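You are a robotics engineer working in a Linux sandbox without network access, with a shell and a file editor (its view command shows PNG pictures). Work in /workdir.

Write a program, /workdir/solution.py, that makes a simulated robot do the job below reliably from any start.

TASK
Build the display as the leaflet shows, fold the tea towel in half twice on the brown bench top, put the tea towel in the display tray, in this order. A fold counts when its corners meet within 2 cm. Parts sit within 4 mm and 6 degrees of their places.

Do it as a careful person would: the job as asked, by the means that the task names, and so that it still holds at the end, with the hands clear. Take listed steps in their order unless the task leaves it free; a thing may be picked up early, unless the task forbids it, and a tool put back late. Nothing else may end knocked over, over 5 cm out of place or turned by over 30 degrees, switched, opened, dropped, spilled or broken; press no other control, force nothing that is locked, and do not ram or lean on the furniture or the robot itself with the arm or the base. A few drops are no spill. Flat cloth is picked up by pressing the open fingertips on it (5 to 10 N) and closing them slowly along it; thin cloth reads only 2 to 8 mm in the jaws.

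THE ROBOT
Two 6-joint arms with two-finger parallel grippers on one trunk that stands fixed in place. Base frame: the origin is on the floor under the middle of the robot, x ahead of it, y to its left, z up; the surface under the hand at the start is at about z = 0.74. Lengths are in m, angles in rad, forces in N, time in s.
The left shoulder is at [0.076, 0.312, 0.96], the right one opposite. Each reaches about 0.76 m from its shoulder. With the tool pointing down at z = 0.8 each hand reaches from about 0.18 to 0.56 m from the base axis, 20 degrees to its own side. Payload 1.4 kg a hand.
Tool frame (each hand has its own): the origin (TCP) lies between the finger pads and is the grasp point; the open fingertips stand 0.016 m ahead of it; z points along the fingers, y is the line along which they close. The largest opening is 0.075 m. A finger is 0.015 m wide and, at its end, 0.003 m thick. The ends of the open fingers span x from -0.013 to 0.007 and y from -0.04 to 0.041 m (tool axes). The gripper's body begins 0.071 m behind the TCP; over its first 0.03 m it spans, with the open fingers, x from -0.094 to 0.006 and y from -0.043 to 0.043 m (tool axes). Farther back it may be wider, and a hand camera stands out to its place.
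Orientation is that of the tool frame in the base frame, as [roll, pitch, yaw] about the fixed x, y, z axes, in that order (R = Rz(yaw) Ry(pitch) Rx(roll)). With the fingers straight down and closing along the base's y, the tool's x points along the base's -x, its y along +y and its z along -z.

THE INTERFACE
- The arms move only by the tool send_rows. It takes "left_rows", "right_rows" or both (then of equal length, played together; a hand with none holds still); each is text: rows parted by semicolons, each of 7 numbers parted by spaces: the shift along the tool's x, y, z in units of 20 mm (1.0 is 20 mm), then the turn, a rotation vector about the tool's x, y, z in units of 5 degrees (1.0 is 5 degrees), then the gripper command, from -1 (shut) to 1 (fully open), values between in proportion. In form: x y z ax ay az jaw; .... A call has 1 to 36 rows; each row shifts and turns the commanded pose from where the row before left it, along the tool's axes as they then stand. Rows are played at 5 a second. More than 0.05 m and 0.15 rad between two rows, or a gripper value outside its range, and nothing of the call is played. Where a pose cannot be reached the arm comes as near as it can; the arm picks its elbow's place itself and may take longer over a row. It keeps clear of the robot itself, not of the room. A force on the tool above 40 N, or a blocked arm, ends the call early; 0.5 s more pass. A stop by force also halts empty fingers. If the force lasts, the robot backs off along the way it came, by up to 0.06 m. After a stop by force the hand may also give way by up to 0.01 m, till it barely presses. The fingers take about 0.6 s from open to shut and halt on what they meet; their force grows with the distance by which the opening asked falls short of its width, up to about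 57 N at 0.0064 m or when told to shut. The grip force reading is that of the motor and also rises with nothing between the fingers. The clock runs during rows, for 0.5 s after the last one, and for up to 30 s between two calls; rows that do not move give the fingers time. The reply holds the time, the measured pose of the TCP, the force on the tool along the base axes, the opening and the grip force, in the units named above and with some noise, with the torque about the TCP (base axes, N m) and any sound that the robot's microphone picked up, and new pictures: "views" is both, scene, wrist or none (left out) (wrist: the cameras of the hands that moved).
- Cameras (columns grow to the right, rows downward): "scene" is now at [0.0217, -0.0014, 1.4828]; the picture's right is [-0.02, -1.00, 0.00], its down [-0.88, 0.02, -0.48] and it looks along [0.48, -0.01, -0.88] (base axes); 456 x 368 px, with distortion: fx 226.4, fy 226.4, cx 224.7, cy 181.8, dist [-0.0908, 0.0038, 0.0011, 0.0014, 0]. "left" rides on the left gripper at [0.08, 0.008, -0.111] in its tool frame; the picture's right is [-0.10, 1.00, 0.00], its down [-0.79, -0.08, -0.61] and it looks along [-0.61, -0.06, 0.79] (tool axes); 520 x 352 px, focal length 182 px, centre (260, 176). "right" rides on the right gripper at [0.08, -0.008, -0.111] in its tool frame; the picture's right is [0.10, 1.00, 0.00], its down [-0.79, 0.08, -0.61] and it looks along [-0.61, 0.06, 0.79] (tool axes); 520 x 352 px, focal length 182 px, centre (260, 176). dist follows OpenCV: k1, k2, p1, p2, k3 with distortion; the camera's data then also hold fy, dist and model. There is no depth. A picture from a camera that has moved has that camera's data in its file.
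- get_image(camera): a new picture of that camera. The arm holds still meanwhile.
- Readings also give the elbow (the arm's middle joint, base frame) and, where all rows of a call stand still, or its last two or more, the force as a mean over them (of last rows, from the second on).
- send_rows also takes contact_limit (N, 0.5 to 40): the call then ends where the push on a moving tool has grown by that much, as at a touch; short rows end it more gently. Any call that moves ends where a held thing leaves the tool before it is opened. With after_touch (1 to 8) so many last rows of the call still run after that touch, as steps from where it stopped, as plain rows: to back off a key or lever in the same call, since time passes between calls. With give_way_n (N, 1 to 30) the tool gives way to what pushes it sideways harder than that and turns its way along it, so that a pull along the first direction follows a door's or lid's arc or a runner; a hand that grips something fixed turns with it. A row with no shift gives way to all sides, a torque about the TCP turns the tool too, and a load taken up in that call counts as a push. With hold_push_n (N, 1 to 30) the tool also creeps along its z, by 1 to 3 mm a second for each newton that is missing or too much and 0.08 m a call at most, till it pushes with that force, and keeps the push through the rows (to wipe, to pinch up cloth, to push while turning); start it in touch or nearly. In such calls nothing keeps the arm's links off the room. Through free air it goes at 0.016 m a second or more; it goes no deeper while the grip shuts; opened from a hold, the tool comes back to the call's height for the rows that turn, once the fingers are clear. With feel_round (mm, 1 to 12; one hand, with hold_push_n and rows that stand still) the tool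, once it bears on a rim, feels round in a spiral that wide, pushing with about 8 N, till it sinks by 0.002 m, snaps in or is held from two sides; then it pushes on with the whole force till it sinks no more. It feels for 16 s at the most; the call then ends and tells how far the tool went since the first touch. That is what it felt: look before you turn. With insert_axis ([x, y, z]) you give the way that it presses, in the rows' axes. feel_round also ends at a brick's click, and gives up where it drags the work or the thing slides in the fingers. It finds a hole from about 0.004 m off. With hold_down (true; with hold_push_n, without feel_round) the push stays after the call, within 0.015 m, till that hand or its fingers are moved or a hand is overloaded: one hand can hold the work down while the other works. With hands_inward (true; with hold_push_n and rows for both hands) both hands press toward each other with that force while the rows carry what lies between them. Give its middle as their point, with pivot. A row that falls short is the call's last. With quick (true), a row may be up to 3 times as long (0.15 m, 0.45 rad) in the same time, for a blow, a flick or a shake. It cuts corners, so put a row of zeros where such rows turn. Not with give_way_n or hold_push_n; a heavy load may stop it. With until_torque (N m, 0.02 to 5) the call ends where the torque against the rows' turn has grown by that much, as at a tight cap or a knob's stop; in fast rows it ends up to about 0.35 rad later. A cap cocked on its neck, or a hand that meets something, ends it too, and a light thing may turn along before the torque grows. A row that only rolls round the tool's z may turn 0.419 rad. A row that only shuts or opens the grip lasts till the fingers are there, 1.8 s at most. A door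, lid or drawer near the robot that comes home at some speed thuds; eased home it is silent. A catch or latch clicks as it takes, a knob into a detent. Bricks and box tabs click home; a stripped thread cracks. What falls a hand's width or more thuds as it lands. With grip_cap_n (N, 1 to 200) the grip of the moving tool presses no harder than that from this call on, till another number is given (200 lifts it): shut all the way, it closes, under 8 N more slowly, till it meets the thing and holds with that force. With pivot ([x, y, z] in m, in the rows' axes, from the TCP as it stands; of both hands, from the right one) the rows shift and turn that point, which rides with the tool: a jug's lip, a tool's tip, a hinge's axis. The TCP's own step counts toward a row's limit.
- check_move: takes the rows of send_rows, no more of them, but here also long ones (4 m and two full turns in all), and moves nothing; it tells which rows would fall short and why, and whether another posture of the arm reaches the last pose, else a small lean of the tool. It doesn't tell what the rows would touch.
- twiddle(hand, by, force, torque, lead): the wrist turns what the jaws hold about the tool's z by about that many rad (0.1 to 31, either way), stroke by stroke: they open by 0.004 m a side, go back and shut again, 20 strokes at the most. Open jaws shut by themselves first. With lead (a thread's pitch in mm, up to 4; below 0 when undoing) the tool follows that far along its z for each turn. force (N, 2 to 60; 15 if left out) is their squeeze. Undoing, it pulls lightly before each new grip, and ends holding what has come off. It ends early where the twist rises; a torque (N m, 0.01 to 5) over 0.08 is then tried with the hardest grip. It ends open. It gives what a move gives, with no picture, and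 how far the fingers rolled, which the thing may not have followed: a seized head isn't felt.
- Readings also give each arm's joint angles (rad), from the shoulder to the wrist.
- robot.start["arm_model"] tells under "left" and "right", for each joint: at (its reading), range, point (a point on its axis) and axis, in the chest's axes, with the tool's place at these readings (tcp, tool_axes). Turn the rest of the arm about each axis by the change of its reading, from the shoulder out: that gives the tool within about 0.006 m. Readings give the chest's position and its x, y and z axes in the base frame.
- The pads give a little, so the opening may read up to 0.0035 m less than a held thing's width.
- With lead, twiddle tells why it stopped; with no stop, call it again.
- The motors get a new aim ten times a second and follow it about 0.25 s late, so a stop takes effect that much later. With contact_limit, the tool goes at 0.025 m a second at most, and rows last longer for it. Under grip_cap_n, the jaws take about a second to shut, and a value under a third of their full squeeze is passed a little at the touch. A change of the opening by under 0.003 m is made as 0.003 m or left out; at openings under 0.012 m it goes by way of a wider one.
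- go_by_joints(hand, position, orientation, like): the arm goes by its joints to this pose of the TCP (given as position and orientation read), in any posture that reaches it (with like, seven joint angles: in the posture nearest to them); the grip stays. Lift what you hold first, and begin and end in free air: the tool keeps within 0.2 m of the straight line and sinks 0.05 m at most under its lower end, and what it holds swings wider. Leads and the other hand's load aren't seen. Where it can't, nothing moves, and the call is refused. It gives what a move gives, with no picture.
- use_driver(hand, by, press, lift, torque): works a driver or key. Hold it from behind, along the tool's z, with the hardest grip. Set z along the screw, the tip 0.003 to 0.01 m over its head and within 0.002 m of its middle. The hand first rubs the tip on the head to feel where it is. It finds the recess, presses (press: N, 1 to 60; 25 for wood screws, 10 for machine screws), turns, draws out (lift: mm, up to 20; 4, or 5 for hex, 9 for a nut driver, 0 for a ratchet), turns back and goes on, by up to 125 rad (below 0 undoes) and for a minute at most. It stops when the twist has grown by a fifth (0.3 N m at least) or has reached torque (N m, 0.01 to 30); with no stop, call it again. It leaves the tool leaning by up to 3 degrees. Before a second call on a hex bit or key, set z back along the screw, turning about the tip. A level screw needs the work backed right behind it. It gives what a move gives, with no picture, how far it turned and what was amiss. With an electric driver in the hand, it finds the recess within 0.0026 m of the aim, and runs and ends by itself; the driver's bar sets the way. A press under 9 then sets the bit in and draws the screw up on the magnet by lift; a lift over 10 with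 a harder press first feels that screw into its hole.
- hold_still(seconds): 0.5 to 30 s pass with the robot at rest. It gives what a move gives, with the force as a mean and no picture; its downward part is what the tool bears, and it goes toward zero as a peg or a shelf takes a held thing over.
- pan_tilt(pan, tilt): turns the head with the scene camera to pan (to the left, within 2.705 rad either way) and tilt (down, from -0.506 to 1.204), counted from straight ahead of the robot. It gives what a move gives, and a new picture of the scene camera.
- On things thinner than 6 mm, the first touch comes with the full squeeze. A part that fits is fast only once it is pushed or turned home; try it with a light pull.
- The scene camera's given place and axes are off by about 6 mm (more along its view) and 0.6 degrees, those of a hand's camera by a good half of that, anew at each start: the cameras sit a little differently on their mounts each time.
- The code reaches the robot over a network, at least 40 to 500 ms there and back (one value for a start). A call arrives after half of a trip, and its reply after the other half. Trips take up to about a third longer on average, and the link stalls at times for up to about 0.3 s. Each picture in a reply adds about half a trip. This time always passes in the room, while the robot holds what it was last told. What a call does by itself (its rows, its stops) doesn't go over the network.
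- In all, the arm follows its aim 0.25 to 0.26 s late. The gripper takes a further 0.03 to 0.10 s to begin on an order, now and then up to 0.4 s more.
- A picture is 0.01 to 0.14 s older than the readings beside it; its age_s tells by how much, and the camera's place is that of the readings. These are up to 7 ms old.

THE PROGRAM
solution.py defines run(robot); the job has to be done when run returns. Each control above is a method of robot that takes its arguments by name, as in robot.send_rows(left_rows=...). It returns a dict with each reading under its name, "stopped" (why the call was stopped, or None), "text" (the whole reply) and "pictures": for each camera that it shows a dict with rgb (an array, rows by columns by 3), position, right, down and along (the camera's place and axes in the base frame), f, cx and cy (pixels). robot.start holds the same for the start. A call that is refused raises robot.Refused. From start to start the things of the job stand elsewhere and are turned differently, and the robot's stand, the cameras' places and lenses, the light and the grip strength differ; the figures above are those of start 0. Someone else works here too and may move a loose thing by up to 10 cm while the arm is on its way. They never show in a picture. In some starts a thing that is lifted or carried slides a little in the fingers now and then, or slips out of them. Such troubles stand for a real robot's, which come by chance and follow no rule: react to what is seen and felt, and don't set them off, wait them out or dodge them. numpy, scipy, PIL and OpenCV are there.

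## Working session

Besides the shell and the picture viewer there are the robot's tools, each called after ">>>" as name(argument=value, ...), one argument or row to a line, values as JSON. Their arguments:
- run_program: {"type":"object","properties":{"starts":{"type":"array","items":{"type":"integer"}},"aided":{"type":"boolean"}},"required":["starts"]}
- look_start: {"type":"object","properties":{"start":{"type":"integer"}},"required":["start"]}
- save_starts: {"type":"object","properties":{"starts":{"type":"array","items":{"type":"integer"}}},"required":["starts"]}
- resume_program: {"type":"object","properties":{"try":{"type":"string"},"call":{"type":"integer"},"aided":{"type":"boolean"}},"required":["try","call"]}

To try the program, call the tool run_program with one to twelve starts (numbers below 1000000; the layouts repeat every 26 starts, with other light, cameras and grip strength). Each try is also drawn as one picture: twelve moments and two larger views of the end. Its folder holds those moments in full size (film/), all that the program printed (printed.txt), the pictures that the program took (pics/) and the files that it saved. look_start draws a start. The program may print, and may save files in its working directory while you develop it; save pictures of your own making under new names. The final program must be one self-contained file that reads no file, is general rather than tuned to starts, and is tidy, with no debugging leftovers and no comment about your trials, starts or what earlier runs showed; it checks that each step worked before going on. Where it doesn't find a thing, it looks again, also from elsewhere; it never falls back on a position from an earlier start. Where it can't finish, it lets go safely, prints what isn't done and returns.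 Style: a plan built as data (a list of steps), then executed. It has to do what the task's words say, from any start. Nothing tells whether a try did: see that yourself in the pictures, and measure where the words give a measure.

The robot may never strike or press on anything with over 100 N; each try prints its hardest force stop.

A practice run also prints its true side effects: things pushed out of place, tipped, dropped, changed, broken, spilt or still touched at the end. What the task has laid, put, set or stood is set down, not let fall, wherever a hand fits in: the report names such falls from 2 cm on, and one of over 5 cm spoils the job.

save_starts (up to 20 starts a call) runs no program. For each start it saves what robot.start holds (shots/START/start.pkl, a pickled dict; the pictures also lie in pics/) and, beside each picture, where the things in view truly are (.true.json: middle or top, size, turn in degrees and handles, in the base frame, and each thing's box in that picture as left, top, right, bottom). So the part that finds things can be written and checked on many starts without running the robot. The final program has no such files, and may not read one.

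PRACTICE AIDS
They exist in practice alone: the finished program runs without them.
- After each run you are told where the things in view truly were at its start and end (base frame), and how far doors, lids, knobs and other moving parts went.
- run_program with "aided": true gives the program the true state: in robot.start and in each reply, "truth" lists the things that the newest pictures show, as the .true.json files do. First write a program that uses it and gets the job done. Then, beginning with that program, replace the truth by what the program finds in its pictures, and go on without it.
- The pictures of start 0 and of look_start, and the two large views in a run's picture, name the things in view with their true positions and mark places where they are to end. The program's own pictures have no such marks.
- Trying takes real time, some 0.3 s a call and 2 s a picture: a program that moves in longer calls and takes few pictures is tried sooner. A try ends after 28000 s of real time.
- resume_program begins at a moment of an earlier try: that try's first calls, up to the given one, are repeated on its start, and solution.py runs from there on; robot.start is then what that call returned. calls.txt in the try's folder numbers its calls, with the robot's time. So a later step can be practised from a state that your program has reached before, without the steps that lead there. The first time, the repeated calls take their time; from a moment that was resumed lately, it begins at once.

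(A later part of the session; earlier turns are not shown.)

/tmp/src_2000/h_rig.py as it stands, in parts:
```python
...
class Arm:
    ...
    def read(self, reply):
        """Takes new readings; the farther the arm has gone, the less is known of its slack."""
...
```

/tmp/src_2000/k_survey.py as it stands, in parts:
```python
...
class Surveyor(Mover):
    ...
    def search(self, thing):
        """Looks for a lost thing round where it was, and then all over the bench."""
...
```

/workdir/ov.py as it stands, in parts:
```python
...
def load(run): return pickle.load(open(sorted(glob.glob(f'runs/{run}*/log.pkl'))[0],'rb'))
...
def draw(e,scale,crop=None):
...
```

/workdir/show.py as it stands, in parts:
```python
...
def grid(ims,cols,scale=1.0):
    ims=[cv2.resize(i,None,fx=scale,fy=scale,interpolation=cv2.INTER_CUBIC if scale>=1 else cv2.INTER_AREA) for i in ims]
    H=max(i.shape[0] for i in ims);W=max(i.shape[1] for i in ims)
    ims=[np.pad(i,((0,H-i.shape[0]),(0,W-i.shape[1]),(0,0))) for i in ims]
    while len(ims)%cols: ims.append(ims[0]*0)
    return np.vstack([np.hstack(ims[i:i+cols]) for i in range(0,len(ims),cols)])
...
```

```bash
cd /workdir && sed -n 200,346p src/i_world.py; python3 - <<'E'
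import json,glob
f=sorted(glob.glob('/workdir/shots/*/pics/*scene*.true.json'))[0]
for t in json.load(open(f)) if isinstance(json.load(open(f)),list) else json.load(open(f))['things']:
    if 'towel' in t['name']: print(t)
E
```

```text
            self.see(view, thing)

    def seeds(self, view, thing, rest, near, radius):
        """Spots on the bench where the picture has the colour of a thing that rests this way."""
        shape, cell = thing.shape, 0.005
        z = BENCH_Z + apply(rest, shape.middle)[2]
        xs, ys = np.arange(0.12, 0.95, cell), np.arange(-0.85, 0.85, cell)
        P = np.stack(np.meshgrid(xs, ys, [z], indexing="ij"), -1).reshape(-1, 3)
        uv = view.project(P)
        tint, blue = (sample(view.tint(colour), uv) * view.shows(uv) for colour in (shape.colour, "blue"))
        size = 0.15 * np.ptp(shape.corners, axis=0).max() / cell
        blobs = (ndimage.gaussian_filter((tint - blue).reshape(len(xs), -1), size)
                 - 1.8 * ndimage.gaussian_filter(tint.reshape(len(xs), -1), 4 * size))
        peaks = ((blobs == ndimage.maximum_filter(blobs, 7)) & (blobs > 0.02)).ravel()
        peaks &= (np.abs(P[:, 0] - self.front - BENCH_DEPTH / 2) < BENCH_DEPTH / 2 - 0.01)
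        peaks = np.nonzero(peaks & (np.linalg.norm(P[:, :2] - near[:2], axis=1) < radius))[0]
        peaks = peaks[~hidden(view.T[:3, 3], P[peaks], self.screens(view, thing))]
        return P[peaks[np.argsort(-blobs.ravel()[peaks])[:10]]]

    def find(self, view, thing, near, radius, any_way=False, seeds=None):
        """Searches a part of the bench for a thing; a known one is taken to be turned by little. Returns whether it
        was found."""
        shape, screens, guesses = thing.shape, self.screens(view, thing), []
        yaws = heading_of(thing.T[:3, 0]) + np.radians(np.arange(-48, 49, 12) if thing.known else np.arange(0, 360, 12))
        least = max(0.8, thing.known * (rate(view, shape, thing.T, np.zeros((1, 6)), screens, 0.7)[0] + 0.15))
        size = np.ptp(shape.corners, axis=0).max()
        shifts = lattice((-0.12 * size, 0.12 * size), (-0.12 * size, 0.12 * size), (0, 0), (7, 7, 1))
        for rest in shape.rests if any_way else shape.rests[:1]:
            for seed in self.seeds(view, thing, rest, near, radius) if seeds is None else seeds:
                tries = []
                for yaw in yaws:
                    T = pose(R=rz(yaw)) @ rest
                    T = shifted(T, seed - apply(T, shape.middle))
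                    scores = rate(view, shape, T, np.c_[shifts @ T[:3, :3], 0 * shifts], screens, 2.0)
                    tries.append((scores.max(), shifted(T, shifts[scores.argmax()]), rest))
                guesses += sorted(tries, key=lambda guess: -guess[0])[:3]
        best, others = None, [s for other in self.things if other is not thing and not other.parent for s in other.solids]
        for _, T, rest in sorted(guesses, key=lambda guess: -guess[0])[:6]:
            play = doubt_about(apply(T, shape.middle), np.eye(3), STANDING + any_way * UNEVEN, T)
            doubt = play + doubt_about(apply(T, shape.middle), np.eye(3), spread(np.array([30 * size] * 2 + [2]), 0.6), T)
            T = anneal(view, shape, T, doubt, screens)
            for start in [T] + [T @ pose([0, y, 0], rz(np.pi)) for y in (0, -0.024) if shape is TRAY and not thing.known]:
                match = Match(view, shape, start, doubt, screens)
                if match.good and match.score > least and (best is None or match.score > best[0].score) and (
                        any_way or clearance(placed(shape.solids, match.T), others) > -0.004):
                    best = match, on_bench(match.T, rest), play
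        if best is None:
            return False
        thing.put(None, best[1], best[2], best[2])
        self.belief.fuse(view, thing, best[0])
        return True

    def cloth_map(self, view, cell):
        """The bench from above: places, how blue each one is, and whether the picture shows it."""
        xs, ys = np.arange(0.1, 0.9, cell), np.arange(-0.8, 0.7, cell)
        P = np.stack(np.meshgrid(xs, ys, [BENCH_Z + 0.002], indexing="ij"), -1)[:, :, 0]
        uv = view.project(P)
        shown = view.shows(uv)
        shown[shown] = ~hidden(view.T[:3, 3], P[shown], self.screens(view))
        return P, uv, shown

    def find_towel(self, view):
        """Finds the towel's rough outline as the largest patch with its blue in it, near where it is expected."""
        P, uv, shown = self.cloth_map(view, 0.004)
        blue = (sample(view.tint("blue"), uv) > 0.6) & shown
        pale = ndimage.binary_opening((sample(view.tones(), uv)[..., 0] > 0.33) & shown)
        labels, count = ndimage.label(pale & ndimage.binary_dilation(blue, iterations=4))
        away = np.linalg.norm(P[blue] - (self.towel.middle if self.towel else (0.42, 0, BENCH_Z)), axis=1)
        votes = np.bincount(labels[blue], np.exp(-(away / 0.35) ** 2), count + 2)[1:]
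        if votes.max() < 200:
            return False
        middle, size, turn = cv2.minAreaRect(P[labels == 1 + votes.argmax()][:, :2].astype(np.float32))
        quarters = round((turn - (np.degrees(heading_of(self.towel.T[:3, 0])) if self.towel else 90)) / 90)
        before = self.towel
        self.towel = Outline(pose([*middle, BENCH_Z], rz(np.radians(turn - 90 * quarters))), size[::1 - 2 * (quarters % 2)])
        self.trace_towel(view)
        self.front = self.bench_front(view) or self.front or self.towel.corners[:, 0].min() - 0.025
        if before:
            self.towel.complete(before.size, self.front)
        return True

    def towel_moved(self, view):
        """Whether the picture shows bare bench where the towel is believed to be."""
        local = lattice((-0.5, 0.5), (-0.5, 0.5), (0, 0), (50, 50, 1)) * np.r_[self.towel.size, 0]
        inside, P = (self.towel.size / 2 - np.abs(local[:, :2])).min(1), apply(self.towel.T, local)
        uv = view.project(P)
        shown = view.shows(uv) & ~hidden(view.T[:3, 3], P, self.screens(view)) & (P[:, 0] > self.front + 0.01)
        cloth = sample(view.tones(), uv)[..., 0] > 0.3
        return bool(((inside > 0.015) & ~cloth & shown).sum() > 0.04 * shown.sum())

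    def bench_front(self, view):
        """Where the bench begins, judged by its far edge before the pale wall; None if that is unseen."""
        P = lattice((0.7, 1.3), (-0.45, 0.45), (BENCH_Z, BENCH_Z), (200, 31, 1)).reshape(31, -1, 3)
        uv = view.project(P)
        shown = view.shows(uv)
        shown[shown] = ~hidden(view.T[:3, 3], P[shown], self.screens(view))
        wood = np.clip((0.22 - sample(view.tones(), uv)[..., 0]) / 0.15, -1, 1) * shown
        ends = [row[k, 0] for row, tone, k in zip(P, wood, np.cumsum(wood, 1).argmax(1))
                if 20 < k < 180 and tone[k - 20:k].mean() > 0.6 and tone[k:k + 20].mean() < -0.5]
        return np.percentile(ends, 65) - BENCH_DEPTH if len(ends) > 4 else None

    def read_stripes(self, view):
        """Notes to which side of the flat towel's middle the stripe lies, along the axis that runs across the picture."""
        axis = np.abs(self.towel.T[1, :2]).argmax()
        self.stripes[axis] = np.sign(self.stripe(view, self.towel.T @ pose(R=rz(axis * np.pi / 2)), 0.12, 0.1) or 1)

    def stripe(self, view, T, length=CHECK, width=0.02):
        """How far along x the towel's nearest light stripe lies from the origin of a frame on it; None if unseen."""
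        local = lattice((-length, length), (-width, width), (0.004, 0.004), (90, 15, 1))
        P = apply(T, local)
        uv = view.project(P)
        shown = view.shows(uv) & ~hidden(view.T[:3, 3], P, self.screens(view))
        angles = local[shown, :1] * 2 * np.pi / CHECK * (1, 2, 3)
        terms = np.c_[np.cos(angles), np.sin(angles), np.ones(len(angles))]
        fit = np.linalg.lstsq(terms, -sample(view.tones(), uv)[shown, 0], rcond=None)[0]
        if shown.mean() < 0.3 or np.hypot(fit[0], fit[3]) < 0.06:
            return None
        return np.arctan2(fit[3], fit[0]) * CHECK / (2 * np.pi)

    def cloth_strip(self, view, T):
        """The cloth's tones along a frame's x axis, every half millimetre; NaN where they are hidden."""
        P = apply(T, lattice((-0.1, 0.1), (-0.008, 0.016), (0, 0), (401, 9, 1))).reshape(9, -1, 3)
        uv = view.project(P)
        shown = view.shows(uv)
        shown[shown] = ~hidden(view.T[:3, 3], P[shown], self.screens(view))
        return np.where(shown, sample(view.tones(), uv)[..., 0], np.nan)

    def cloth_edge(self, view, T, half, out, reach=0.03):
        """Points at which the cloth ends, sought across a line that runs to either side of a frame's y axis."""
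        count = int(half / 0.0025)
        P = apply(T, lattice((-half, half), (out - reach, out + reach), (0, 0), (count, int(reach / 0.0005), 1)))
        P = P.reshape(-1, count, 3).swapaxes(0, 1)
        uv = view.project(P)
        shown = view.shows(uv)
        shown[shown] = ~hidden(view.T[:3, 3], P[shown], self.screens(view))
        cloth = np.clip((sample(view.tones(), uv)[..., 0] - 0.3) / 0.15, -1, 1) * shown
        ends = np.clip(np.cumsum(cloth, 1).argmax(1), 8, P.shape[1] - 10)
        return np.array([(row[k] + row[k + 1]) / 2 for row, tone, k in zip(P, cloth, ends)
                         if tone[k - 8:k].mean() > 0.6 and tone[k + 2:k + 9].mean() < -0.6]).reshape(-1, 3)

    def trace_towel(self, view):
        """Refines the towel's outline from its edges in a picture."""
        towel = self.towel
        seen = [self.cloth_edge(view, towel.T @ pose(UP * 0.002, rz((k - 1) * np.pi / 2)), towel.size[1 - k % 2] / 2 - 0.008,
                                towel.size[k % 2] / 2) for k in range(4)]
        if sum(map(len, seen)) > 10:
            towel.fit(seen)
{'name': 'tea towel', 'centre': [0.445, 0.11, 0.741], 'corners': [[0.279, -0.123, 0.741], [0.596, -0.127, 0.745], [0.604, 0.335, 0.741], [0.287, 0.338, 0.741]], 'top_z': 0.745, 'own_corners': [[0.279, -0.123, 0.741], [0.596, -0.127, 0.745], [0.604, 0.335, 0.741], [0.287, 0.338, 0.741]], 'lies_open': 1.0, 'box': [122, 143, 254, 220]}
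```

```bash
cd /workdir && cat t30.py dt2.sh; cat exp/harness.py; for s in 156 158 161 166 168 175 183 186 189 196 202 207; do echo -n "$s: "; grep -o '14:.*F1' runs/056_start$s/printed.txt | head -1; done; for s in 175 186 189 156; do grep -h '16:' runs/056_start$s/printed.txt; done
```

```text
from dry import *
import dry as D,os
World.find_towel=lambda w,v:True;World.towel_moved=lambda *a:False
World.stripe=lambda *a:None;Job.edge_miss=lambda *a:0.0;World.cloth_edge=lambda *a:np.zeros((0,3));Job.strip=lambda *a:np.tile(np.sin(np.arange(401)/20),(9,1))
desc=lambda p:' '.join('%s%.0f'%(h[0],np.degrees(np.arcsin(np.clip(G[2,0],-1,1)))*-1) for h,G in p.items())
def lay(job,L,p):
    g=L.goal;D.F.notes.append('%s %.0f '%(g[:2,3].round(2),np.degrees(heading_of(-g[:3,0])))+desc(p)+' L%.1f s%.0f'%(L.lean,1000*getattr(L,'sweep',0))+('' if job.care==1 else '!'))
    D.F.grip.update(left=0,right=0)
wrapm(Job,'lay',lambda j,*a:D.F.grip.update(left=.002,right=.002),lay)
wrapm(Job,'stow_towel',lambda j,*a:D.F.grip.update(right=.008),lambda j:D.F.grip.update(right=0))
b=Job.best_of
def best(job,o,what):
    r=b(job,o,what);D.F.last=r
    if 'tray' in what: s=r[0];D.F.notes.append('stow %s %.0f t%.1f L%.2f'%(s.goal[:2,3].round(2),np.degrees(heading_of(s.goal[:3,0])),np.arcsin(s.grip[1,2]),s.lean)+('' if job.care==1 else '!'))
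    if 'turn' in what:
        path,G=r[-1];oh=[100*(job.world.front-Outline(T,job.world.towel.size).corners[:,0].min()) for T in path]
        D.F.notes.append(' '.join('%s%.0f'%(h[0],np.degrees(np.arccos(-G[2,2]))) for h,G in G.items())+'%s %.0f oh%.0f/%.0f j%.0f'%(path[-1][:2,3].round(2),np.degrees(heading_of(path[-1][:3,0])),max(oh),oh[-1],1000*max(gap(a,b)[0] for a,b in zip(path,path[1:])))+('' if job.care==1 else '!'))
    return r
Job.best_of=best
def plan(job):
    job.world.stripes=np.ones(2);w=job.world;w.tray.put(None,job.building_place(),STANDING,STANDING)
    for name,f,*a in make_plan(job):
        if name.startswith('fit'): a[0].put(a[1].host,a[1].T,SEATED,SEATED)
    return make_plan(job)[11:int(os.environ.get("LAST",18))+1]
D.make_plan=plan;PAR.update(eval("dict(%s)"%os.environ.get("P","")))
if __name__=='__main__':
  for n in map(int,sys.argv[1:]): dry(n,0,0)
(OMP_NUM_THREADS=1 python3 t30.py $1 > /tmp/a.txt & OMP_NUM_THREADS=1 python3 t30.py $2 > /tmp/b.txt; wait); cat /tmp/a.txt /tmp/b.txt


# ---- development harness ----
import time,pickle,os,re,glob,traceback
np.set_printoptions(precision=3, suppress=True, linewidth=190)
NAME={'tray':'display tray','post block':'post block','sign':'dark green sign','label':'cream label block','hoop':'little woven hoop','first post':'sign post','second post':'sign post'}
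class Spy:
    def __init__(s,robot,n): s.robot,s.n,s.start,s.Refused,s.pending,s.truth,s.t,s.log=robot,n,robot.start,robot.Refused,None,None,0,[]
    def flush(s):
        if s.pending:
            v,n,cam=s.pending;s.pending=None;w=DEV['job'].world
            s.log.append(dict(n=n,cam=cam,rgb=v.rgb.astype(np.uint8),T=v.T,f=v.f,centre=v.centre,dist=v.dist,truth=s.truth,notes=DEV['notes'],towel=w.towel and w.towel.corners,
                things={t.name:t.T for t in w.things if t.known},tools={h:(a.tool,a.width) for h,a in w.arm.items()},extra=DEV.pop('extra',None)))
            DEV['notes']=[]
    def __getattr__(s,name):
        def call(**k):
            s.flush();r=getattr(s.robot,name)(**k);s.n+=1;s.t=r.get('time_s',s.t);s.truth=r.get('truth',s.truth)
            if r.get('stopped') and 'held' not in str(r['stopped']): print(' [%d %s]'%(s.n,'left' if 'held' in str(r['stopped']) else re.sub(r'stopped in |the force on the tool passed its limit at |\(the readings.*','',str(r['stopped']))[:60]),end='')
            open('texts.txt','a').write('%d %s %s\n'%(s.n,name,' | '.join(l for l in r.get('text','').split('\n') if not re.match(r'(left|right)_(pos|ori|ft|joint|elbow|finger)|chest|head',l))))
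            return r
        return call
DEV=dict(notes=[])
def dev_names():
    out={k:v for k,v in globals().items() if isinstance(v,(type,Shape))}
    out['spy']=DEV['spy'];return out
def dev_save():
    names={id(v):k for k,v in dev_names().items()}
    class P(pickle.Pickler):
        def persistent_id(s,o): return names.get(id(o))
    with open('state_%d.pkl'%DEV['spy'].n,'wb') as f: P(f).dump((DEV['job'],DEV['step']))
def dev_load(path):
    names=dev_names()
    class U(pickle.Unpickler):
        def persistent_load(s,k): return names[k]
    return U(open(path,'rb')).load()
def dev_wrap(cls,name,before=None,after=None):
    f=getattr(cls,name)
    def g(*a,**k):
        if before: before(*a)
        r=f(*a,**k)
        if after: after(r,*a)
        return r
    setattr(cls,name,g)
def dev_err(thing):
    c=[t for t in DEV['spy'].truth or [] if t['name']==NAME.get(thing.name) and 'centre' in t]
    if not c: return ''
    t=min(c,key=lambda t:np.linalg.norm(thing.middle-t['centre']))
    return '%s yaw %.0f tilt %.0f/%s'%(((thing.middle-t['centre'])*1000).round().astype(int),(np.degrees(heading_of(thing.T[:3,0]))-t['yaw']+90)%180-90,np.degrees(np.arccos(min(1,thing.T[2,2]))),t.get('tilt'))
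def _pic(v,w,*a): DEV['spy'].pending=(v,DEV['spy'].n,a[0] if isinstance(a[0],str) else 'scene')
dev_wrap(World,'picture',after=_pic);dev_wrap(World,'turn_head',after=_pic)
def _match(r,m,*a): DEV.setdefault('m',[]).append('q%.2f s%.2f n%d'%(m.quality,m.score,m.count))
dev_wrap(Match,'__init__',after=_match)
def _see(r,w,v,t):
    if r is not None: DEV['notes'].append('%s %s %s u%.0f %s'%(t.name,r,'|'.join(DEV.get('m',[])[-2:]),getattr(w.belief,'surprise',0),dev_err(t)))
    DEV['m']=[]
dev_wrap(World,'see',after=_see)
def _trace(r,w,*a): DEV['extra']=[w.towel.corners]+list(w.towel.seen)
dev_wrap(World,'trace_towel',after=_trace)
def _reach(r,e,T):
    if not DEV.setdefault('at',[]) or np.abs(DEV['at'][-1]-r).max()>1e-6: DEV['at'].append(r)
dev_wrap(Entry,'reached',after=_reach)
def _slide(r,*a):
    if CONFIG.get('verbose',1) or not r: print('  ',DEV['spy'].n,r,' '.join('%.0f,%.0f,%.1f'%tuple(o) for o in DEV['at']))
    DEV['at']=[]
dev_wrap(Job,'slide_in',after=_slide)
def _learn(a):
    d=np.degrees(a.aim-a.q)
    if np.abs(d).max()>3.5 and DEV.get('said',0)<2: print(' [%d %s lead %d]'%(DEV['spy'].n,a.side,np.abs(d).max()),end='');DEV['said']=DEV.get('said',0)+1
dev_wrap(Arm,'learn',before=_learn)
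def _act(name):
    def f(job,*a):
        if CONFIG.get('verbose',1): print(' %d %.0fs %s'%(DEV['spy'].n,DEV['spy'].t,name),*[x if isinstance(x,str) else x.name for x in a if isinstance(x,(str,Thing))])
        dev_save()
    return f
for _n in CONFIG.get('acts','pick set_down hand_over insert drag_tray').split(): dev_wrap(Job,_n,before=_act(_n))
def run(robot):
    res=CONFIG.get('resume');spy=DEV['spy']=Spy(robot,0);t0=time.time()
    if res and robot.start['time_s']>0:
        start=re.findall(r'start(\d+)',os.getcwd())[0];c=[]
        for d in [d for r in res.split() for d in glob.glob('/workdir/runs/%s*_start%s'%(r,start))]:
            at={int(l.split()[0]):float(l.split()[1]) for l in open(d+'/calls.txt') if l[0].isdigit()}
            c+=[(abs(at.get(n,1e9)-robot.start['time_s']),n,f) for f in glob.glob(d+'/state_*.pkl') for n in [int(f.split('_')[-1][:-4])]]
        _,spy.n,f=min(c);job,first=dev_load(f);print('from',f[14:],'%.1f'%_)
    else: job,first=Job(World(spy)),0
    DEV['job']=job;first=CONFIG.get('first',first)
    try:
        if 'experiment' in globals(): DEV['step']=first;return experiment(job)
        plan=make_plan(job)
        for k,step_ in list(enumerate(plan))[first:CONFIG.get('last',99)+1]:
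            if k in CONFIG.get('skip',()): continue
            DEV['step']=k;dev_save()
            if CONFIG.get('verbose',1)>1: print('%d %.0fs == %d %s'%(spy.n,spy.t,k,step_[0]))
            if not carry_out(job,step_): break
            DEV['step']=k+1;dev_save()
    except Exception as e: print(spy.n,repr(e),'<',' < '.join('%s:%d'%(f.name,f.lineno) for f in traceback.extract_tb(e.__traceback__)[::-1][:6]))
    finally:
        spy.flush();pickle.dump(spy.log,open('log.pkl','wb'));print('calls',spy.n,'sim %.0fs real %.0fs cpu %.0fs'%(spy.t,time.time()-t0,time.process_time()))
156: 14:74  a -16 -3 s3,-3/3,-3 s6,-6/6,-6 s8,-9/9,-9 w 2.4 2.8 L0.3 s125  117 F1
158: 14:91  a -23 -3 s3,0/2,-4 s6,-2/6,-6 s10,-6/8,-8 w 2.4 2.4 L0.3 s125  134 F1
161: 14:89  a -22 -3 s3,3/3,-2 s6,2/5,-5 s9,2/8,-8 w 2.6 2.2 L0.3 s125  132 F1
166: 14:71  a -19 -5 s3,-2/2,-2 s6,-5/6,-6 s8,-8/8,-8 w 2.5 2.2 L0.3 s125  114 F1
168: 14:94  a -25 -3 s2,0/2,-2 s6,-4/5,-5 s6,-7/8,-8 w 3.2 2.5 L0.6 s125  137 F1
175: 14:73  a -21 -2 s3,-2/-0,-2 s5,-6/1,-5 s7,-9/4,-7 w 1.9 2.2 L0.6 s125  116 F1
183: 14:77  a -13 -4 s3,-2/2,-2 s6,-6/6,-5 s9,-12/9,-8 w 2.2 4.6 L0.6 s125  120 F1
186: 14:87  a -17 -5 s2,-2/2,-2 s5,-6/6,-5 s8,-8/8,-8 w 2.3 2.1 L0.6 s125  130 F1
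189: 14:89  a -14 -5 s3,-2/2,-3 s6,-5/6,-6 s8,-8/8,-8 w 2.2 2.2 L0.3 s125  132 F1
196: 14:94  a -21 -0 s2,-2/2,-2 s5,-6/6,-6 s8,-8/8,-8 w 2.3 2.3 L0.3 s125  137 F1
202: 14:73  a -13 -3 s2,-2/4,-3 s5,-5/6,-6 s8,-8/8,-8 w 2.2 2.8 L0.3 s125  116 F1
207: 14:77  a -22 -3 s2,1/2,-2 s6,4/5,-5 s8,4/7,-8 w 1.0 3.0 L0.6 s125  120 F1
15:116 16:130  a -3 1 i10 i10 m-1 s1,-4/2,-4 s4,-7/4,-8 s7,-5/6,-8 w 3.2 2.1 L0.8 s125  186 F2 W37 -13,9 -1,-1 22,22 34,11 t37 0.27 1230
15:130 16:144  a -3 1 i15 i16 m-2 s1,-4/1,-5 s5,-6/3,-6 s7,-3/6,-5 w 8.3 2.1 L0.8 s125  199 F2 W73 3,2 1,-16 -68,20 -70,2 t37 0.25 1230
15:132 16:146  a -2 7 i10 i11 m1 s4,-3/3,-3 s7,-6/7,-9 s10,-9/10,-11 w 6.6 3.1 L0.8 s125  202 F2 W136 -64,96 9,120 14,15 87,39 t40 0.29 0123
15:117 16:131  a 0 8 i11 i13 m2 s4,-4/5,-5 s8,-7/8,-7 s10,-10/9,-8 w 7.7 4.6 L0.8 s125  187 F2 W34 -10,9 -2,-17 -3,34 5,7 t30 0.27 1203
```

```bash
cd /workdir && cat src/h_rig.py; sed -n 1,75p src/i_world.py
```

```text
OPENING = 0.075
DEAD_BAND = np.radians([[-0.53, -1.45, -0.9, -0.9, -0.7, -0.7], [0.5, 1.2, 0.6, 0.7, 0.6, 0.65]])
BACKLASH = np.radians([0.16, 0, 0, 0, 0, 0])
STIFFNESS = np.array([80.0, 80, 80, 15, 10, 10])
SLACK = spread(1.5, 0.35)


class Trouble(Exception):
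    """A step did not work out."""


def jaw_for(width):
    return float(np.clip(2 * width / OPENING - 1, -1, 1))


def motor_pose(reply, side):
    return pose(reply[side + "_position"], Rotation.from_euler("xyz", reply[side + "_orientation"]).as_matrix())


def joint_readings(reply, side):
    """The six joint angles, taken from the tool's pose where that gives them more finely."""
    q = np.delete(np.array(reply[side + "_joint angles"], float), 2)
    finer = ik(side, motor_pose(reply, side))
    return finer if finer is not None and np.abs(finer - q).max() < 0.004 else q


class Arm:
    """One arm: what its motors report, the aim that it was last given, and its calibrated frames."""

    def __init__(self, side, belief, start):
        self.side, self.belief = side, belief
        self.joints = Joints(belief, side, joint_readings(start, side))
        self.hand = Frame(belief, self.joints, pose(), SLACK)
        mount = inv(motor_pose(start, side)) @ stated_pose(start["pictures"][side])
        self.camera = Frame(belief, self.hand, mount, spread(3.0, 0.4))
        self.aim, self.aim_known, self.jaw, self.holding = self.q, True, 1.0, 0.0
        self.band, self.way, self.turned = DEAD_BAND.copy(), np.zeros(6), self.q
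        self.read(start)

    @property
    def q(self):
        return self.joints.q

    @property
    def tool(self):
        return self.hand.T

    def read(self, reply):
        """Takes new readings; the farther the arm has gone, the less is known of its slack."""
        motors = joint_readings(reply, self.side)
        q = self.turned = np.clip(self.turned, motors - BACKLASH, motors + BACKLASH)
        gone = np.linalg.norm(q - self.q)
        if gone > 0.003:
            keep = np.exp(-gone / 0.7)
            self.hand.local = blend(pose(), self.hand.local, keep)
            self.belief.forget(self.hand, SLACK * (1.02 - keep ** 2), keep)
        self.joints.q = q
        self.width = reply[self.side + "_gripper_width"]
        self.force = np.array(reply[self.side + "_contact_force"])

    def solve(self, T):
        """The motor readings at which the tool truly stands at T, or None."""
        q = ik(self.side, inv(self.joints.parent.T) @ T @ inv(self.hand.local))
        return None if q is None else q - self.joints.local

    def need(self, T):
        """The motor readings for a pose, or for one a little nearer where the arm is too short."""
        for nearer in np.arange(0, 0.025, 0.002):
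            q = self.solve(shifted(T, unit(arm_base(self.side) - T[:3, 3]) * nearer))
            if q is not None:
                return q
        raise Trouble(f"the {self.side} arm cannot reach {T[:3, 3].round(3)}")

    def pressing(self, T, point, force):
        """The joint angles to aim at, so that the tool, held up at T by a touch at a point, presses with this force."""
        q, local = self.need(T), apply(inv(T), point)
        levers = np.array([apply(self.tool_at(q + turn), local) - apply(self.tool_at(q), local) for turn in np.eye(6) * 1e-5])
        return q + levers @ force / 1e-5 / STIFFNESS

    def ease(self, T):
        """How far (rad) the arm stays from its limits and from full stretch with the tool at T."""
        q = self.solve(T)
        if q is None:
            return -1.0
        return min((q - Q_LOW).min(), (Q_HIGH - q).min(), 0.5 * (q[2] - FORE_BEND - 0.15))

    def comfort(self, T):
        """Rates a pose: higher away from the limits and with a straighter wrist."""
        ease = self.ease(T)
        return ease if ease < 0 else min(ease, 0.35) - 0.05 * np.abs(self.solve(T)[4:] - (np.pi / 2, 0)).sum()

    def tool_at(self, q):
        return self.joints.parent.T @ fk(self.side, q + self.joints.local) @ self.hand.local

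    def solids(self, q, width):
        """The hand's and the links' solids at these joint angles; the upper arm comes last."""
        base = self.joints.parent.T
        return (hand_solids(self.side, self.tool_at(q), width)
                + [(s, base @ T) for s, T in link_solids(self.side, q + self.joints.local)])

    def aims_for(self, qs):
        """Aims that lead each joint by its friction band, so that the arm itself follows qs."""
        aims, here, self.way = [], self.q, np.zeros(6)
        idle = np.radians(0.12)
        lead = np.clip(self.aim - self.q, self.band[0] + idle, self.band[1] - idle)
        for q in qs:
            going = np.abs(q - here) > np.radians(0.07)
            way = np.where(going, np.sign(q - here), self.way)
            self.way, self.turned = way, np.where(way != self.way, here, self.turned)
            here = np.where(going, q, here)
            aim = here + np.where(self.way == 0, lead, np.where(self.way > 0, self.band[1], self.band[0]))
            aims.append(np.clip(aim, Q_LOW + 0.005, Q_HIGH - 0.005))
        return aims

    def learn(self):
        """After a move through free air, the lead of each joint that was to move shows its band's edge."""
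        self.aim_known &= np.abs(self.aim - self.q).max() < np.radians(3.5)
        for edge, way in enumerate((-1, 1)):
            change = np.where(self.way == way, self.aim - self.q - self.band[edge], 0)
            self.band[edge] += change
            self.band[1 - edge] += 0.4 * change
        self.band = np.clip(self.band, DEAD_BAND - np.radians(0.9), DEAD_BAND + np.radians(0.9))


class Rig:
    """Both arms and the calls that move them."""

    def __init__(self, robot, belief):
        self.robot = robot
        self.arm = {side: Arm(side, belief, robot.start) for side in SIDE}
        self.stopped, self.slipped = None, False

    def take(self, reply):
        for arm in self.arm.values():
            arm.read(reply)
        self.stopped, self.slipped = reply["stopped"], "held thing left" in str(reply["stopped"])
        return reply

    def rows_for(self, aims, jaws):
        """Joint aims and jaw commands, cut into steps that the robot accepts."""
        count = max(len(a) for a in aims.values())
        tracks, rows = {}, {side: [] for side in aims}
        for side, a in aims.items():
            arm = self.arm[side]
            j = list(jaws.get(side, [arm.jaw]))
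            tracks[side] = [np.r_[arm.aim, arm.jaw]] + [np.r_[a[min(k, len(a) - 1)], j[min(k, len(j) - 1)]]
                                                        for k in range(count)]
        for k in range(count):
            gaps = [gap(fk(side, t[k]), fk(side, t[k + 1])) for side, t in tracks.items()]
            parts = 1 + int(max(max(d / 0.042, a / 0.13) for d, a in gaps))
            for side, t in tracks.items():
                rows[side] += list(np.linspace(t[k], t[k + 1], parts + 1)[1:])
        return rows

    def play(self, aims, jaws=None):
        """Sends joint aims, one list per arm. Returns whether all were played; a thing that leaves a hand ends them."""
        rows = self.rows_for(aims, jaws or {})
        for first in range(0, len(rows[next(iter(rows))]), 36):
            text = {}
            for side in rows:
                poses = [fk(side, self.arm[side].aim)] + [fk(side, row) for row in rows[side][first:first + 36]]
                lines = []
                for A, B, row in zip(poses, poses[1:], rows[side][first:]):
                    D = inv(A) @ B
                    numbers = [*(D[:3, 3] / 0.02), *(rotvec(D[:3, :3]) / np.radians(5)), np.clip(row[6], -1, 1)]
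                    lines.append(" ".join(f"{v:.5f}" for v in numbers))
                text[side + "_rows"] = "; ".join(lines)
            reply = self.take(self.robot.send_rows(**text))
            for side in rows:
                arm, last = self.arm[side], rows[side][first:first + 36][-1]
                arm.aim, arm.jaw = last[:6], last[6]
                if self.stopped or f"{side} hand out of reach" in reply["text"]:
                    arm.aim, arm.aim_known = arm.q, arm.aim_known and self.slipped
            if self.slipped:
                return False
            if self.stopped:
                raise Trouble(self.stopped)
        return True

    def resync(self, side):
        """Gives the arm its own place as its aim, after a call that left the aim unknown."""
        arm = self.arm[side]
        q, M = arm.q, fk(side, arm.q)
        angles = Rotation.from_matrix(M[:3, :3]).as_euler("xyz")
        self.take(self.robot.go_by_joints(hand=side, position=M[:3, 3].tolist(), orientation=angles.tolist(),
                                          like=np.insert(q, 2, 0.0).tolist()))
        arm.aim, arm.aim_known, arm.band = q, True, DEAD_BAND.copy()

    def track(self, paths, jaws=None, free=True):
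        """Moves the arms through lists of joint angles; `free` says that they touch nothing."""
        aims = {side: self.arm[side].aims_for(qs) for side, qs in paths.items()}
        done = self.play({side: a + a[-1:] for side, a in aims.items()}, jaws)
        if done and free:
            for side in paths:
                self.arm[side].learn()
        return done

    def follow(self, paths, **options):
        """Moves the tools through lists of poses."""
        return self.track({side: [self.arm[side].need(T) for T in poses] for side, poses in paths.items()}, **options)

    def move(self, side, T, stride=0.02, turn=0.1, **options):
        return self.follow({side: line(self.arm[side].tool, T, stride, turn)}, **options)

    def settle(self, goals, within=0.001, tries=4):
        """Corrects small misses of the tools in free air."""
        for _ in range(tries):
            off = {side: [T] for side, T in goals.items() if np.dot(gap(self.arm[side].tool, T), (1, 0.06)) > within}
            if not off:
                return
            self.follow(off)

    def work_jaws(self, widths, rest=3):
        """Takes the jaws through lists of widths while the arms hold still."""
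        return self.play({side: [self.arm[side].aim] * (len(steps) + rest) for side, steps in widths.items()},
                         {side: [jaw_for(width) for width in steps] for side, steps in widths.items()})

    def set_jaws(self, widths, rows=1, rest=3):
        return self.work_jaws({side: np.linspace((self.arm[side].jaw + 1) * OPENING / 2, width, rows + 1)[1:]
                               for side, width in widths.items()}, rest)


STANDING = spread(np.array([12, 12, 0.3]), np.array([0.05, 0.05, 6]))
UNEVEN = spread(np.array([2, 2, 2]), np.array([1.5, 1.5, 3]))
SEATED = spread(np.array([0.5, 0.4, 0.4]), np.array([1.2, 1.2, 1.2]))
JAW_SHADE = slabs((-0.06, 0.005, -0.02, 0.02, -0.06), (-0.06, 0.005, -0.02, 0.02, 0.016))
FINGERTIP = np.array([0.0047, 0.002, 0.0164])
LETTERING = {LABEL: 0.0295, SIGN: 0.0175}
CHECK, STRIPE = 0.046, 0.015
FACING = np.array([[1.0, 0, 0], [0, 1, 0], [-1, 0, 0], [0, -1, 0]])


class Thing(Frame):
    """A rigid thing in the room."""

    def __init__(self, belief, name, shape):
        super().__init__(belief, None, pose(), STANDING)
        self.name, self.shape, self.known, self.play = name, shape, False, STANDING

    def put(self, parent, T, doubt, play):
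        """Believes the thing to be at T, fixed to a parent; `play` is how far it may come to shift there."""
        self.reset(parent, T, doubt)
        self.known, self.play = True, play

    def lose(self):
        self.put(None, self.T, STANDING, STANDING)
        self.known = False

    @property
    def solids(self):
        return placed(self.shape.solids, self.T) if self.known else []

    @property
    def middle(self):
        return apply(self.T, self.shape.middle)

    @property
    def corners(self):
        return apply(self.T, self.shape.corners)


def doubt_about(point, R, doubt, T):
    """A doubt given about a point along the axes R, in the axes of a thing at T."""
    A = np.linalg.solve(twist_map(T), twist_map(pose(point, R)))
    return A @ doubt @ A.T


def on_bench(T, rest=pose()):
    """The pose near T at which a thing lies flat on the bench, in one of its ways to rest."""
    flat = pose(UP * BENCH_Z, rz(heading_of(T[:3, :3] @ rest[0, :3]))) @ rest
    return shifted(flat, (T - flat)[:3, 3] * (1, 1, 0))


class Sighting:
    """Points of a frame and the pixels at which they were seen."""

    def __init__(self, points, uv):
        self.points, self.uv = np.repeat(points, 2, 0), np.repeat(uv, 2, 0)
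        self.normals, self.weights = np.tile(np.eye(2), (len(uv), 1)), np.full(2 * len(uv), 1 / 0.4 ** 2)


class Outline:
    """The towel as it lies: a rectangle on the bench, and the points at which its sides were last seen."""

    def __init__(self, T, size):
        self.T, self.size, self.seen = T, np.array(size, float), [np.zeros((0, 3))] * 4

    @property
    def middle(self):
        return self.T[:3, 3]

    @property
    def corners(self):
        return apply(self.T, lattice((-0.5, 0.5), (-0.5, 0.5), (0, 0), (2, 2, 1)) * np.r_[self.size, 0])
```

```bash
cd /workdir && for r in 053 056; do for d in runs/${r}_*; do echo -n "${d: -3} "; grep -h '16:' $d/printed.txt | sed 's/.*16:[0-9]* //; s/ s[-0-9,]*\/[-0-9,]*//g' | cut -c1-130; done; done; grep -n "^PAR" -A4 runs/053_start156/solution.py; tail -c 600 runs/053_start156/solution.py >/dev/null; grep -h "^CONFIG" runs/053_start156/solution.py runs/052_start263/solution.py
```

```text
156  a 4 4 i12 i11 m1 w 6.3 7.7 L0.8 s125 < -13,-4 -1,8 3,-8 > < -9,-7 -2,8 2,-9 >  200 F2 W26 -9,-7 -3,8 -4,-24 2,-8 t34 0.27 0321
158  a -1 5 i14 i14 m-3 i14 m1 w 3.7 2.4 L0.8 s125 < -17,-7 -12,5 2,-2 > < -19,-10 -14,4 7,0 >  232 F2 W23 -19,-10 -14,4 2,-13 7,1 t34
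161  a 6 11 i26 i25 m1 w 2.2 7.4 L0.8 s125 < -33,0 15,43 1,-4 > < -27,2 16,43 -1,-6 >  220 F2 W65 -27,3 16,43 -44,-46 -1,-6 t49 0.28 0
166  a 8 3 i13 i13 m1 w 2.2 3.1 L0.8 s125 < -6,2 0,5 5,4 > < -7,1 0,4 2,0 >  199 F2 W11 -8,-1 -2,4 -4,-4 2,1 t35 0.27 0321
168  a 0 7 m0 w 2.9 3.2 L0.8 s125 < -11,-9 -13,-9 0,-2 > < -13,-8 -14,-9 -2,-4 >  215 F2 W20 -14,-8 -13,-8 -2,-3 -1,-3 t33 0.27 0321
175  a 2 5 i16 i16 m-2 w 1.9 2.6 L0.8 s125 < -12,14 -3,13 1,-3 > < -16,9 -3,13 7,-4 >  203 F2 W23 -16,9 -7,11 -3,-6 6,-4 t38 0.28 0321
183  a 7 6 i12 i12 m1 w 2.9 4.2 L0.8 s125 < -8,1 3,6 1,-4 > < -9,2 4,7 2,-5 >  202 F2 W17 -9,2 4,6 -11,-9 2,-5 t33 0.27 0321
186  a 3 5 i12 i12 m-2 w 0.0 7.4 L0.8 s125Trouble when trying to fold the towel again: the fingers have not caught the towel
189  a 9 6 i16 i17 m-1 w 2.0 3.5 L0.8 s125 < -9,0 -5,-7 2,-7 > < -8,0 -6,-9 -2,-12 >  224 F2 W16 -8,-2 -4,-10 -3,-4 1,-12 t50 0.25 032
196  a 4 6 i13 i13 m-0 w 6.3 6.9 L0.8 s125 < -7,1 0,0 7,-2 > < -12,-3 -1,-1 5,-8 >  222 F2 W15 -11,-3 -1,-1 -6,-9 4,-7 t36 0.27 0321
202  a 16 1 i19 i17 m5 i18 m-3 i17 m2 w 6.8 7.6 L0.8 s125 < -17,0 -2,9 2,-8 > < -16,0 -3,10 3,-7 >  218 F2 W22 -15,0 -3,10 -10,-18 2,-
207  a 4 4 i13 i13 m-5 i13 m3 i13 m1 w 4.0 5.9 L0.8 s125 < -11,-6 -7,-7 -2,-9 > < -10,-6 -7,-6 1,-6 >  228 F2 W14 -9,-5 -6,-6 -2,-5 1,
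156  a 0 8 i11 i13 m2 w 7.7 4.6 L0.8 s125  187 F2 W34 -10,9 -2,-17 -3,34 5,7 t30 0.27 1203
158 Trouble when trying to fold the towel again: no way to fold the towel
161  a 3 1 i17 i17 m-0 w 5.9 3.3 L0.8 s125  201 F2 W22 -13,5 -2,-11 -7,21 4,4 t42 0.27 1230
166  a -2 9 i12 i13 m1 w 2.8 2.0 L0.8 s125  183 F2 W21 -12,2 -16,0 7,12 3,10 t31 0.28 1230
168  a -2 1 i16 i17 m-0 w 4.3 2.2 L0.8 s125  206 F2 W21 -6,-3 -2,-21 0,17 4,-1 t41 0.27 1230
175  a -3 1 i10 i10 m-1 w 3.2 2.1 L0.8 s125  186 F2 W37 -13,9 -1,-1 22,22 34,11 t37 0.27 1230
183  a 5 2 i22 i22 m-0 w 4.5 3.0 L0.8 s125  191 F2 W28 -13,-4 -1,-28 -6,19 6,-5 t38 0.28 1230
186  a -3 1 i15 i16 m-2 w 8.3 2.1 L0.8 s125  199 F2 W73 3,2 1,-16 -68,20 -70,2 t37 0.25 1230
189  a -2 7 i10 i11 m1 w 6.6 3.1 L0.8 s125  202 F2 W136 -64,96 9,120 14,15 87,39 t40 0.29 0123
196  a -1 9 i13 i14 m2 w 4.6 2.1 L0.8 s125  206 F2 W30 -3,-3 -4,-15 4,25 3,13 t43 0.28 1230
202  a 1 7 i12 i13 m2 w 3.6 2.2 L0.8 s125  185 F2 W19 -7,1 -4,-12 3,17 6,4 t39 0.26 1230
207 2060:PAR = dict(opening=0.052, force=8.0, lean=0.6, sweep=0.125, inset=0.014, off=0.01, drag=5.0, pull=0.002, carry=0.048, loose=0.012, spine=0.02,
2061-           force2=11.0, opening2=0.052, pace=0.006, clear=0.04, swing=0.6, leans=((0.6, 0.6), (0.3, 0.6)), leans2=((0.85, 1.1), (0.6, 0.85), (0.6, 0.6), (0.3, 0.6)), reach=0.004, pull2=0.002, tilt=0.45,
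2062-           stack=0.001, roll=0.15, force3=10.0, stroke=0.03, light=3.0, release=0.024, head=0.018, pull3=0.007,
2063-           skew=-0.01, skew2=0.038, shift=0.0015, shift2=0.0, hand=1, gain=0.8, lift=0.062, gap=0.03)
2064-TILTS = (0, -0.2, 0.15, -0.4, 0.3, 0.45, 0.58, 0.68, 0.75)
CONFIG={'exp': 'full', 'verbose': 0, 'acts': '', 'skip': (4, 5, 6, 7, 8, 9, 10, 20), 'last': 19, 'par': [{'relay': 1, 'watch': (1, 2), 'tags': ('shut', 2, 'open')}, {'relay': 1, 'spine': 0.009, 'watch': (1, 2), 'tags': ('shut', 2, 'open')}]}
CONFIG={'exp': 'full', 'verbose': 0, 'par': [{'round': 1, 'head': 0.026, 'skew': -0.022}, {'round': 1, 'head': 0.026}]}
```

```bash
cd /workdir && cat t109.py; for s in 175 186 189 156; do ls runs/056_start$s/pics | grep -v json | tail -22 | tr '\n' ' '; echo; done
```

```text
from ov import *
os.environ['RAW']='1';ims=[]
for a in sys.argv[1:]:
    r,ns=a.split(':');L=load(r)
    for n in map(int,ns.split(',')):
        e=[e for e in L if e['n']==n][0];ims.append(draw(e,1.25,(130,120,390,300)));cv2.putText(ims[-1],r[-3:],(3,30),0,0.6,(0,0,255),2)
cv2.imwrite('v/a.png',grid(ims,5,1))
219_scene.png 222_right.png 224_right.png 234_right.png 236_right.png 240_right.png 241_scene.png 244_scene.png 245_scene.png 248_scene.png 249_right.png 266_right.png 269_right.png 270_scene.png 272_right.png 273_scene.png 275_right.png 276_scene.png 279_right.png 280_scene.png 284_scene.png 285_scene.png 
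181_right.png 188_left.png 190_left.png 191_right.png 193_left.png 194_right.png 196_left.png 197_right.png 199_left.png 200_right.png 207_left.png 208_right.png 210_left.png 211_right.png 213_left.png 214_right.png 216_left.png 217_right.png 224_left.png 225_right.png 230_scene.png 231_scene.png 
183_right.png 190_left.png 192_left.png 193_right.png 195_left.png 196_right.png 198_left.png 199_right.png 202_left.png 203_right.png 210_left.png 211_right.png 213_left.png 214_right.png 216_left.png 217_right.png 219_left.png 220_right.png 227_left.png 228_right.png 232_scene.png 233_scene.png 
224_scene.png 227_right.png 229_right.png 236_right.png 238_right.png 242_right.png 243_scene.png 246_scene.png 247_scene.png 250_scene.png 251_right.png 269_right.png 271_right.png 272_scene.png 274_right.png 275_scene.png 277_right.png 278_scene.png 281_right.png 282_scene.png 286_scene.png 287_scene.png 
```

```bash
cd /workdir && cat > t112.py <<'E'
from ov import *
# RUN starts cam: F2 pinch and laying as one hand's camera saw them
os.environ['RAW']='1';ims=[];r,cam=sys.argv[1],sys.argv[3]
for s in sys.argv[2].split(','):
    L=load('%s_start%s'%(r,s));t=open('runs/%s_start%s/printed.txt'%(r,s)).read()
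    import re
    a=int(re.search(r'16:(\d+)',t).group(1));b=int(re.search(r'(\d+) F2',t).group(1))
    E=[e for e in L if a<e['n']<=b and e['cam']==cam];S=[e for e in L if e['n']==b][0]
    for e in [E[0]]+E[-5:-3]+E[-2:]: ims.append(draw(e,0.75,(60,40,460,330)))
    c=np.array([x for x in S['truth'] if x['name']=='tea towel'][0]['box']);m=(c[:2]+c[2:])//2
    ims.append(cv2.resize(draw(S,1,(m[0]-60,m[1]-44,m[0]+60,m[1]+44)),ims[-1].shape[1::-1],interpolation=cv2.INTER_CUBIC))
cv2.imwrite('v/a.png',grid(ims,6,1))
E
python3 t112.py 056 175,186,189,156 left
```

```text
Traceback (most recent call last):
  File "/workdir/t112.py", line 10, in <module>
    c=np.array([x for x in S['truth'] if x['name']=='tea towel'][0]['box']);m=(c[:2]+c[2:])//2
               ~~~~~~~~~~~~~~~~~~~~~~~~~~~~~~~~~~~~~~~~~~~~~~~~~~~~^^^^^^^
KeyError: 'box'
```

View /workdir/v/a.png

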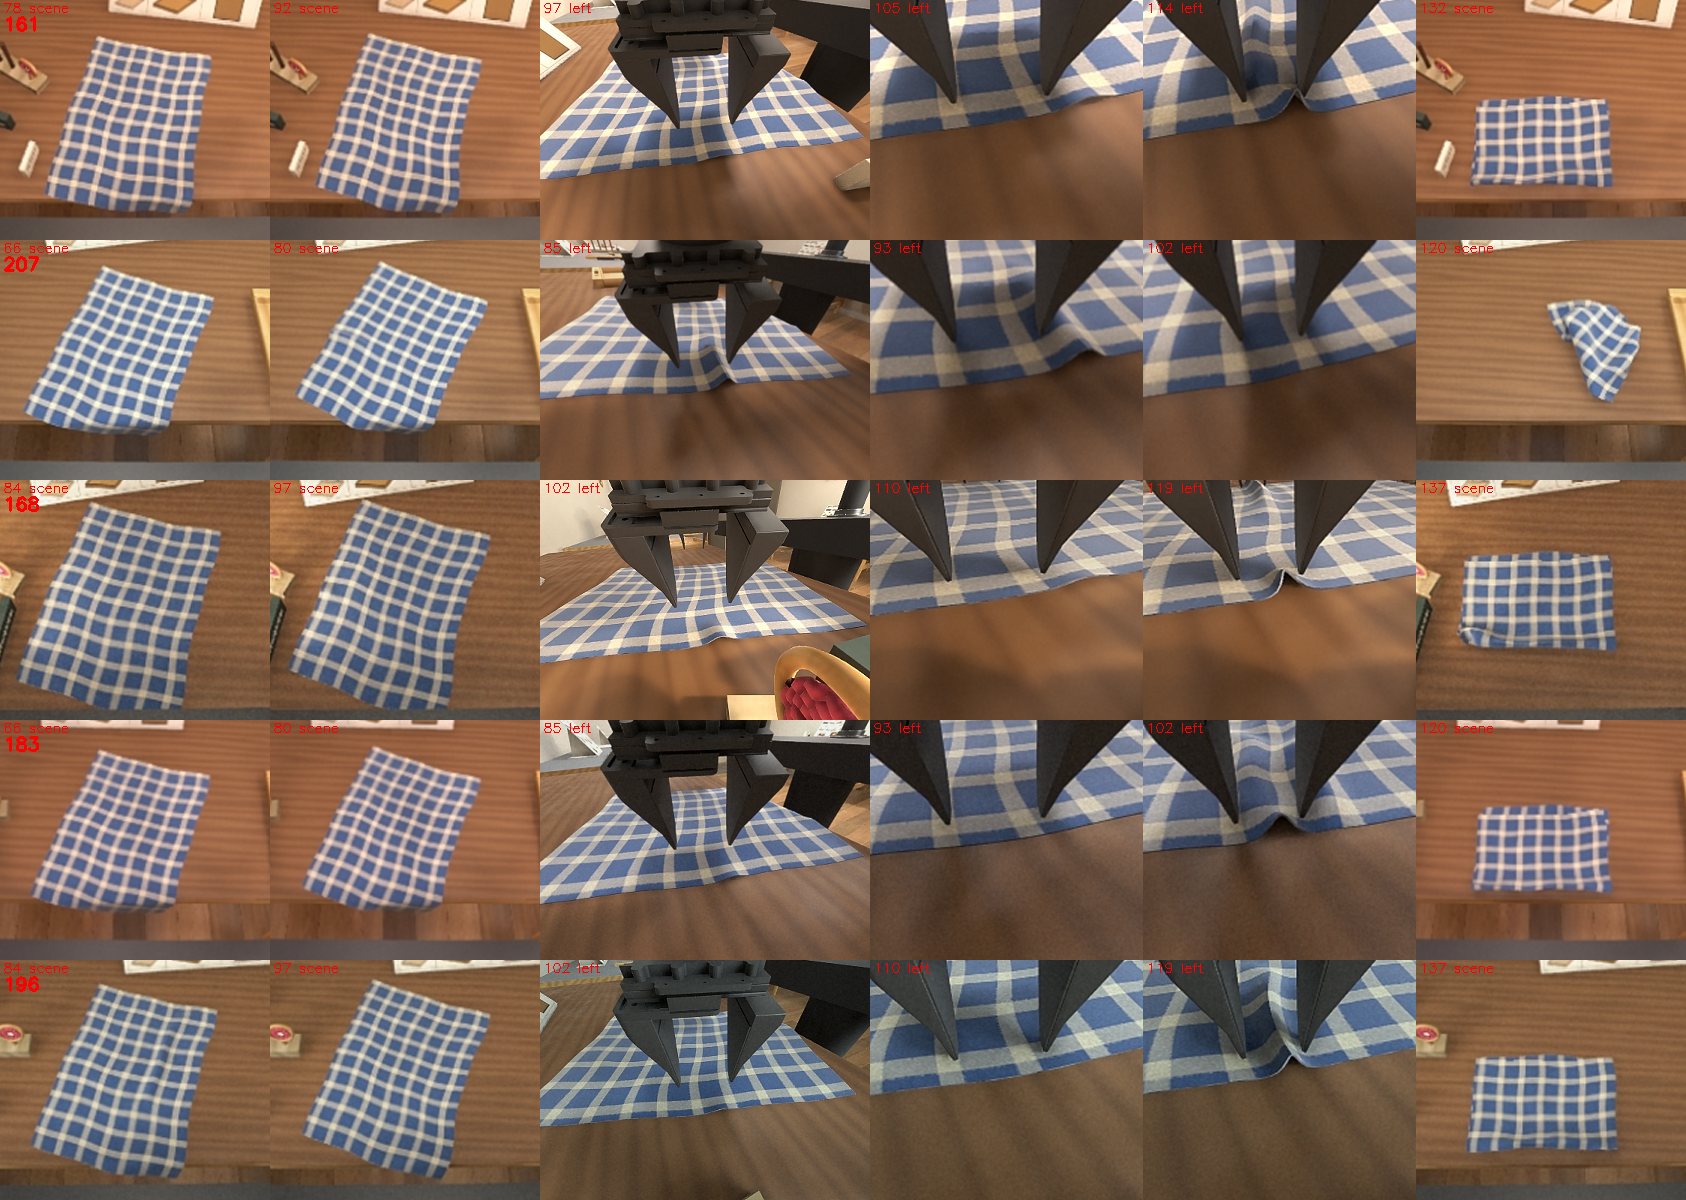

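```bash
cd /workdir && python3 - <<'E'
s=open('t112.py').read()
s=s.replace("c=np.array([x for x in S['truth'] if x['name']=='tea towel'][0]['box']);m=(c[:2]+c[2:])//2","c=np.array([x for x in S['truth'] if x['name']=='tea towel'][0]['centre']);p=(c-S['T'][:3,3])@S['T'][:3,:3];m=(p[:2]/p[2]*S['f']+S['centre']).astype(int)")
open('t112.py','w').write(s)
E
python3 t112.py 056 175,186,189,156 left
```

```text
(no output)
```

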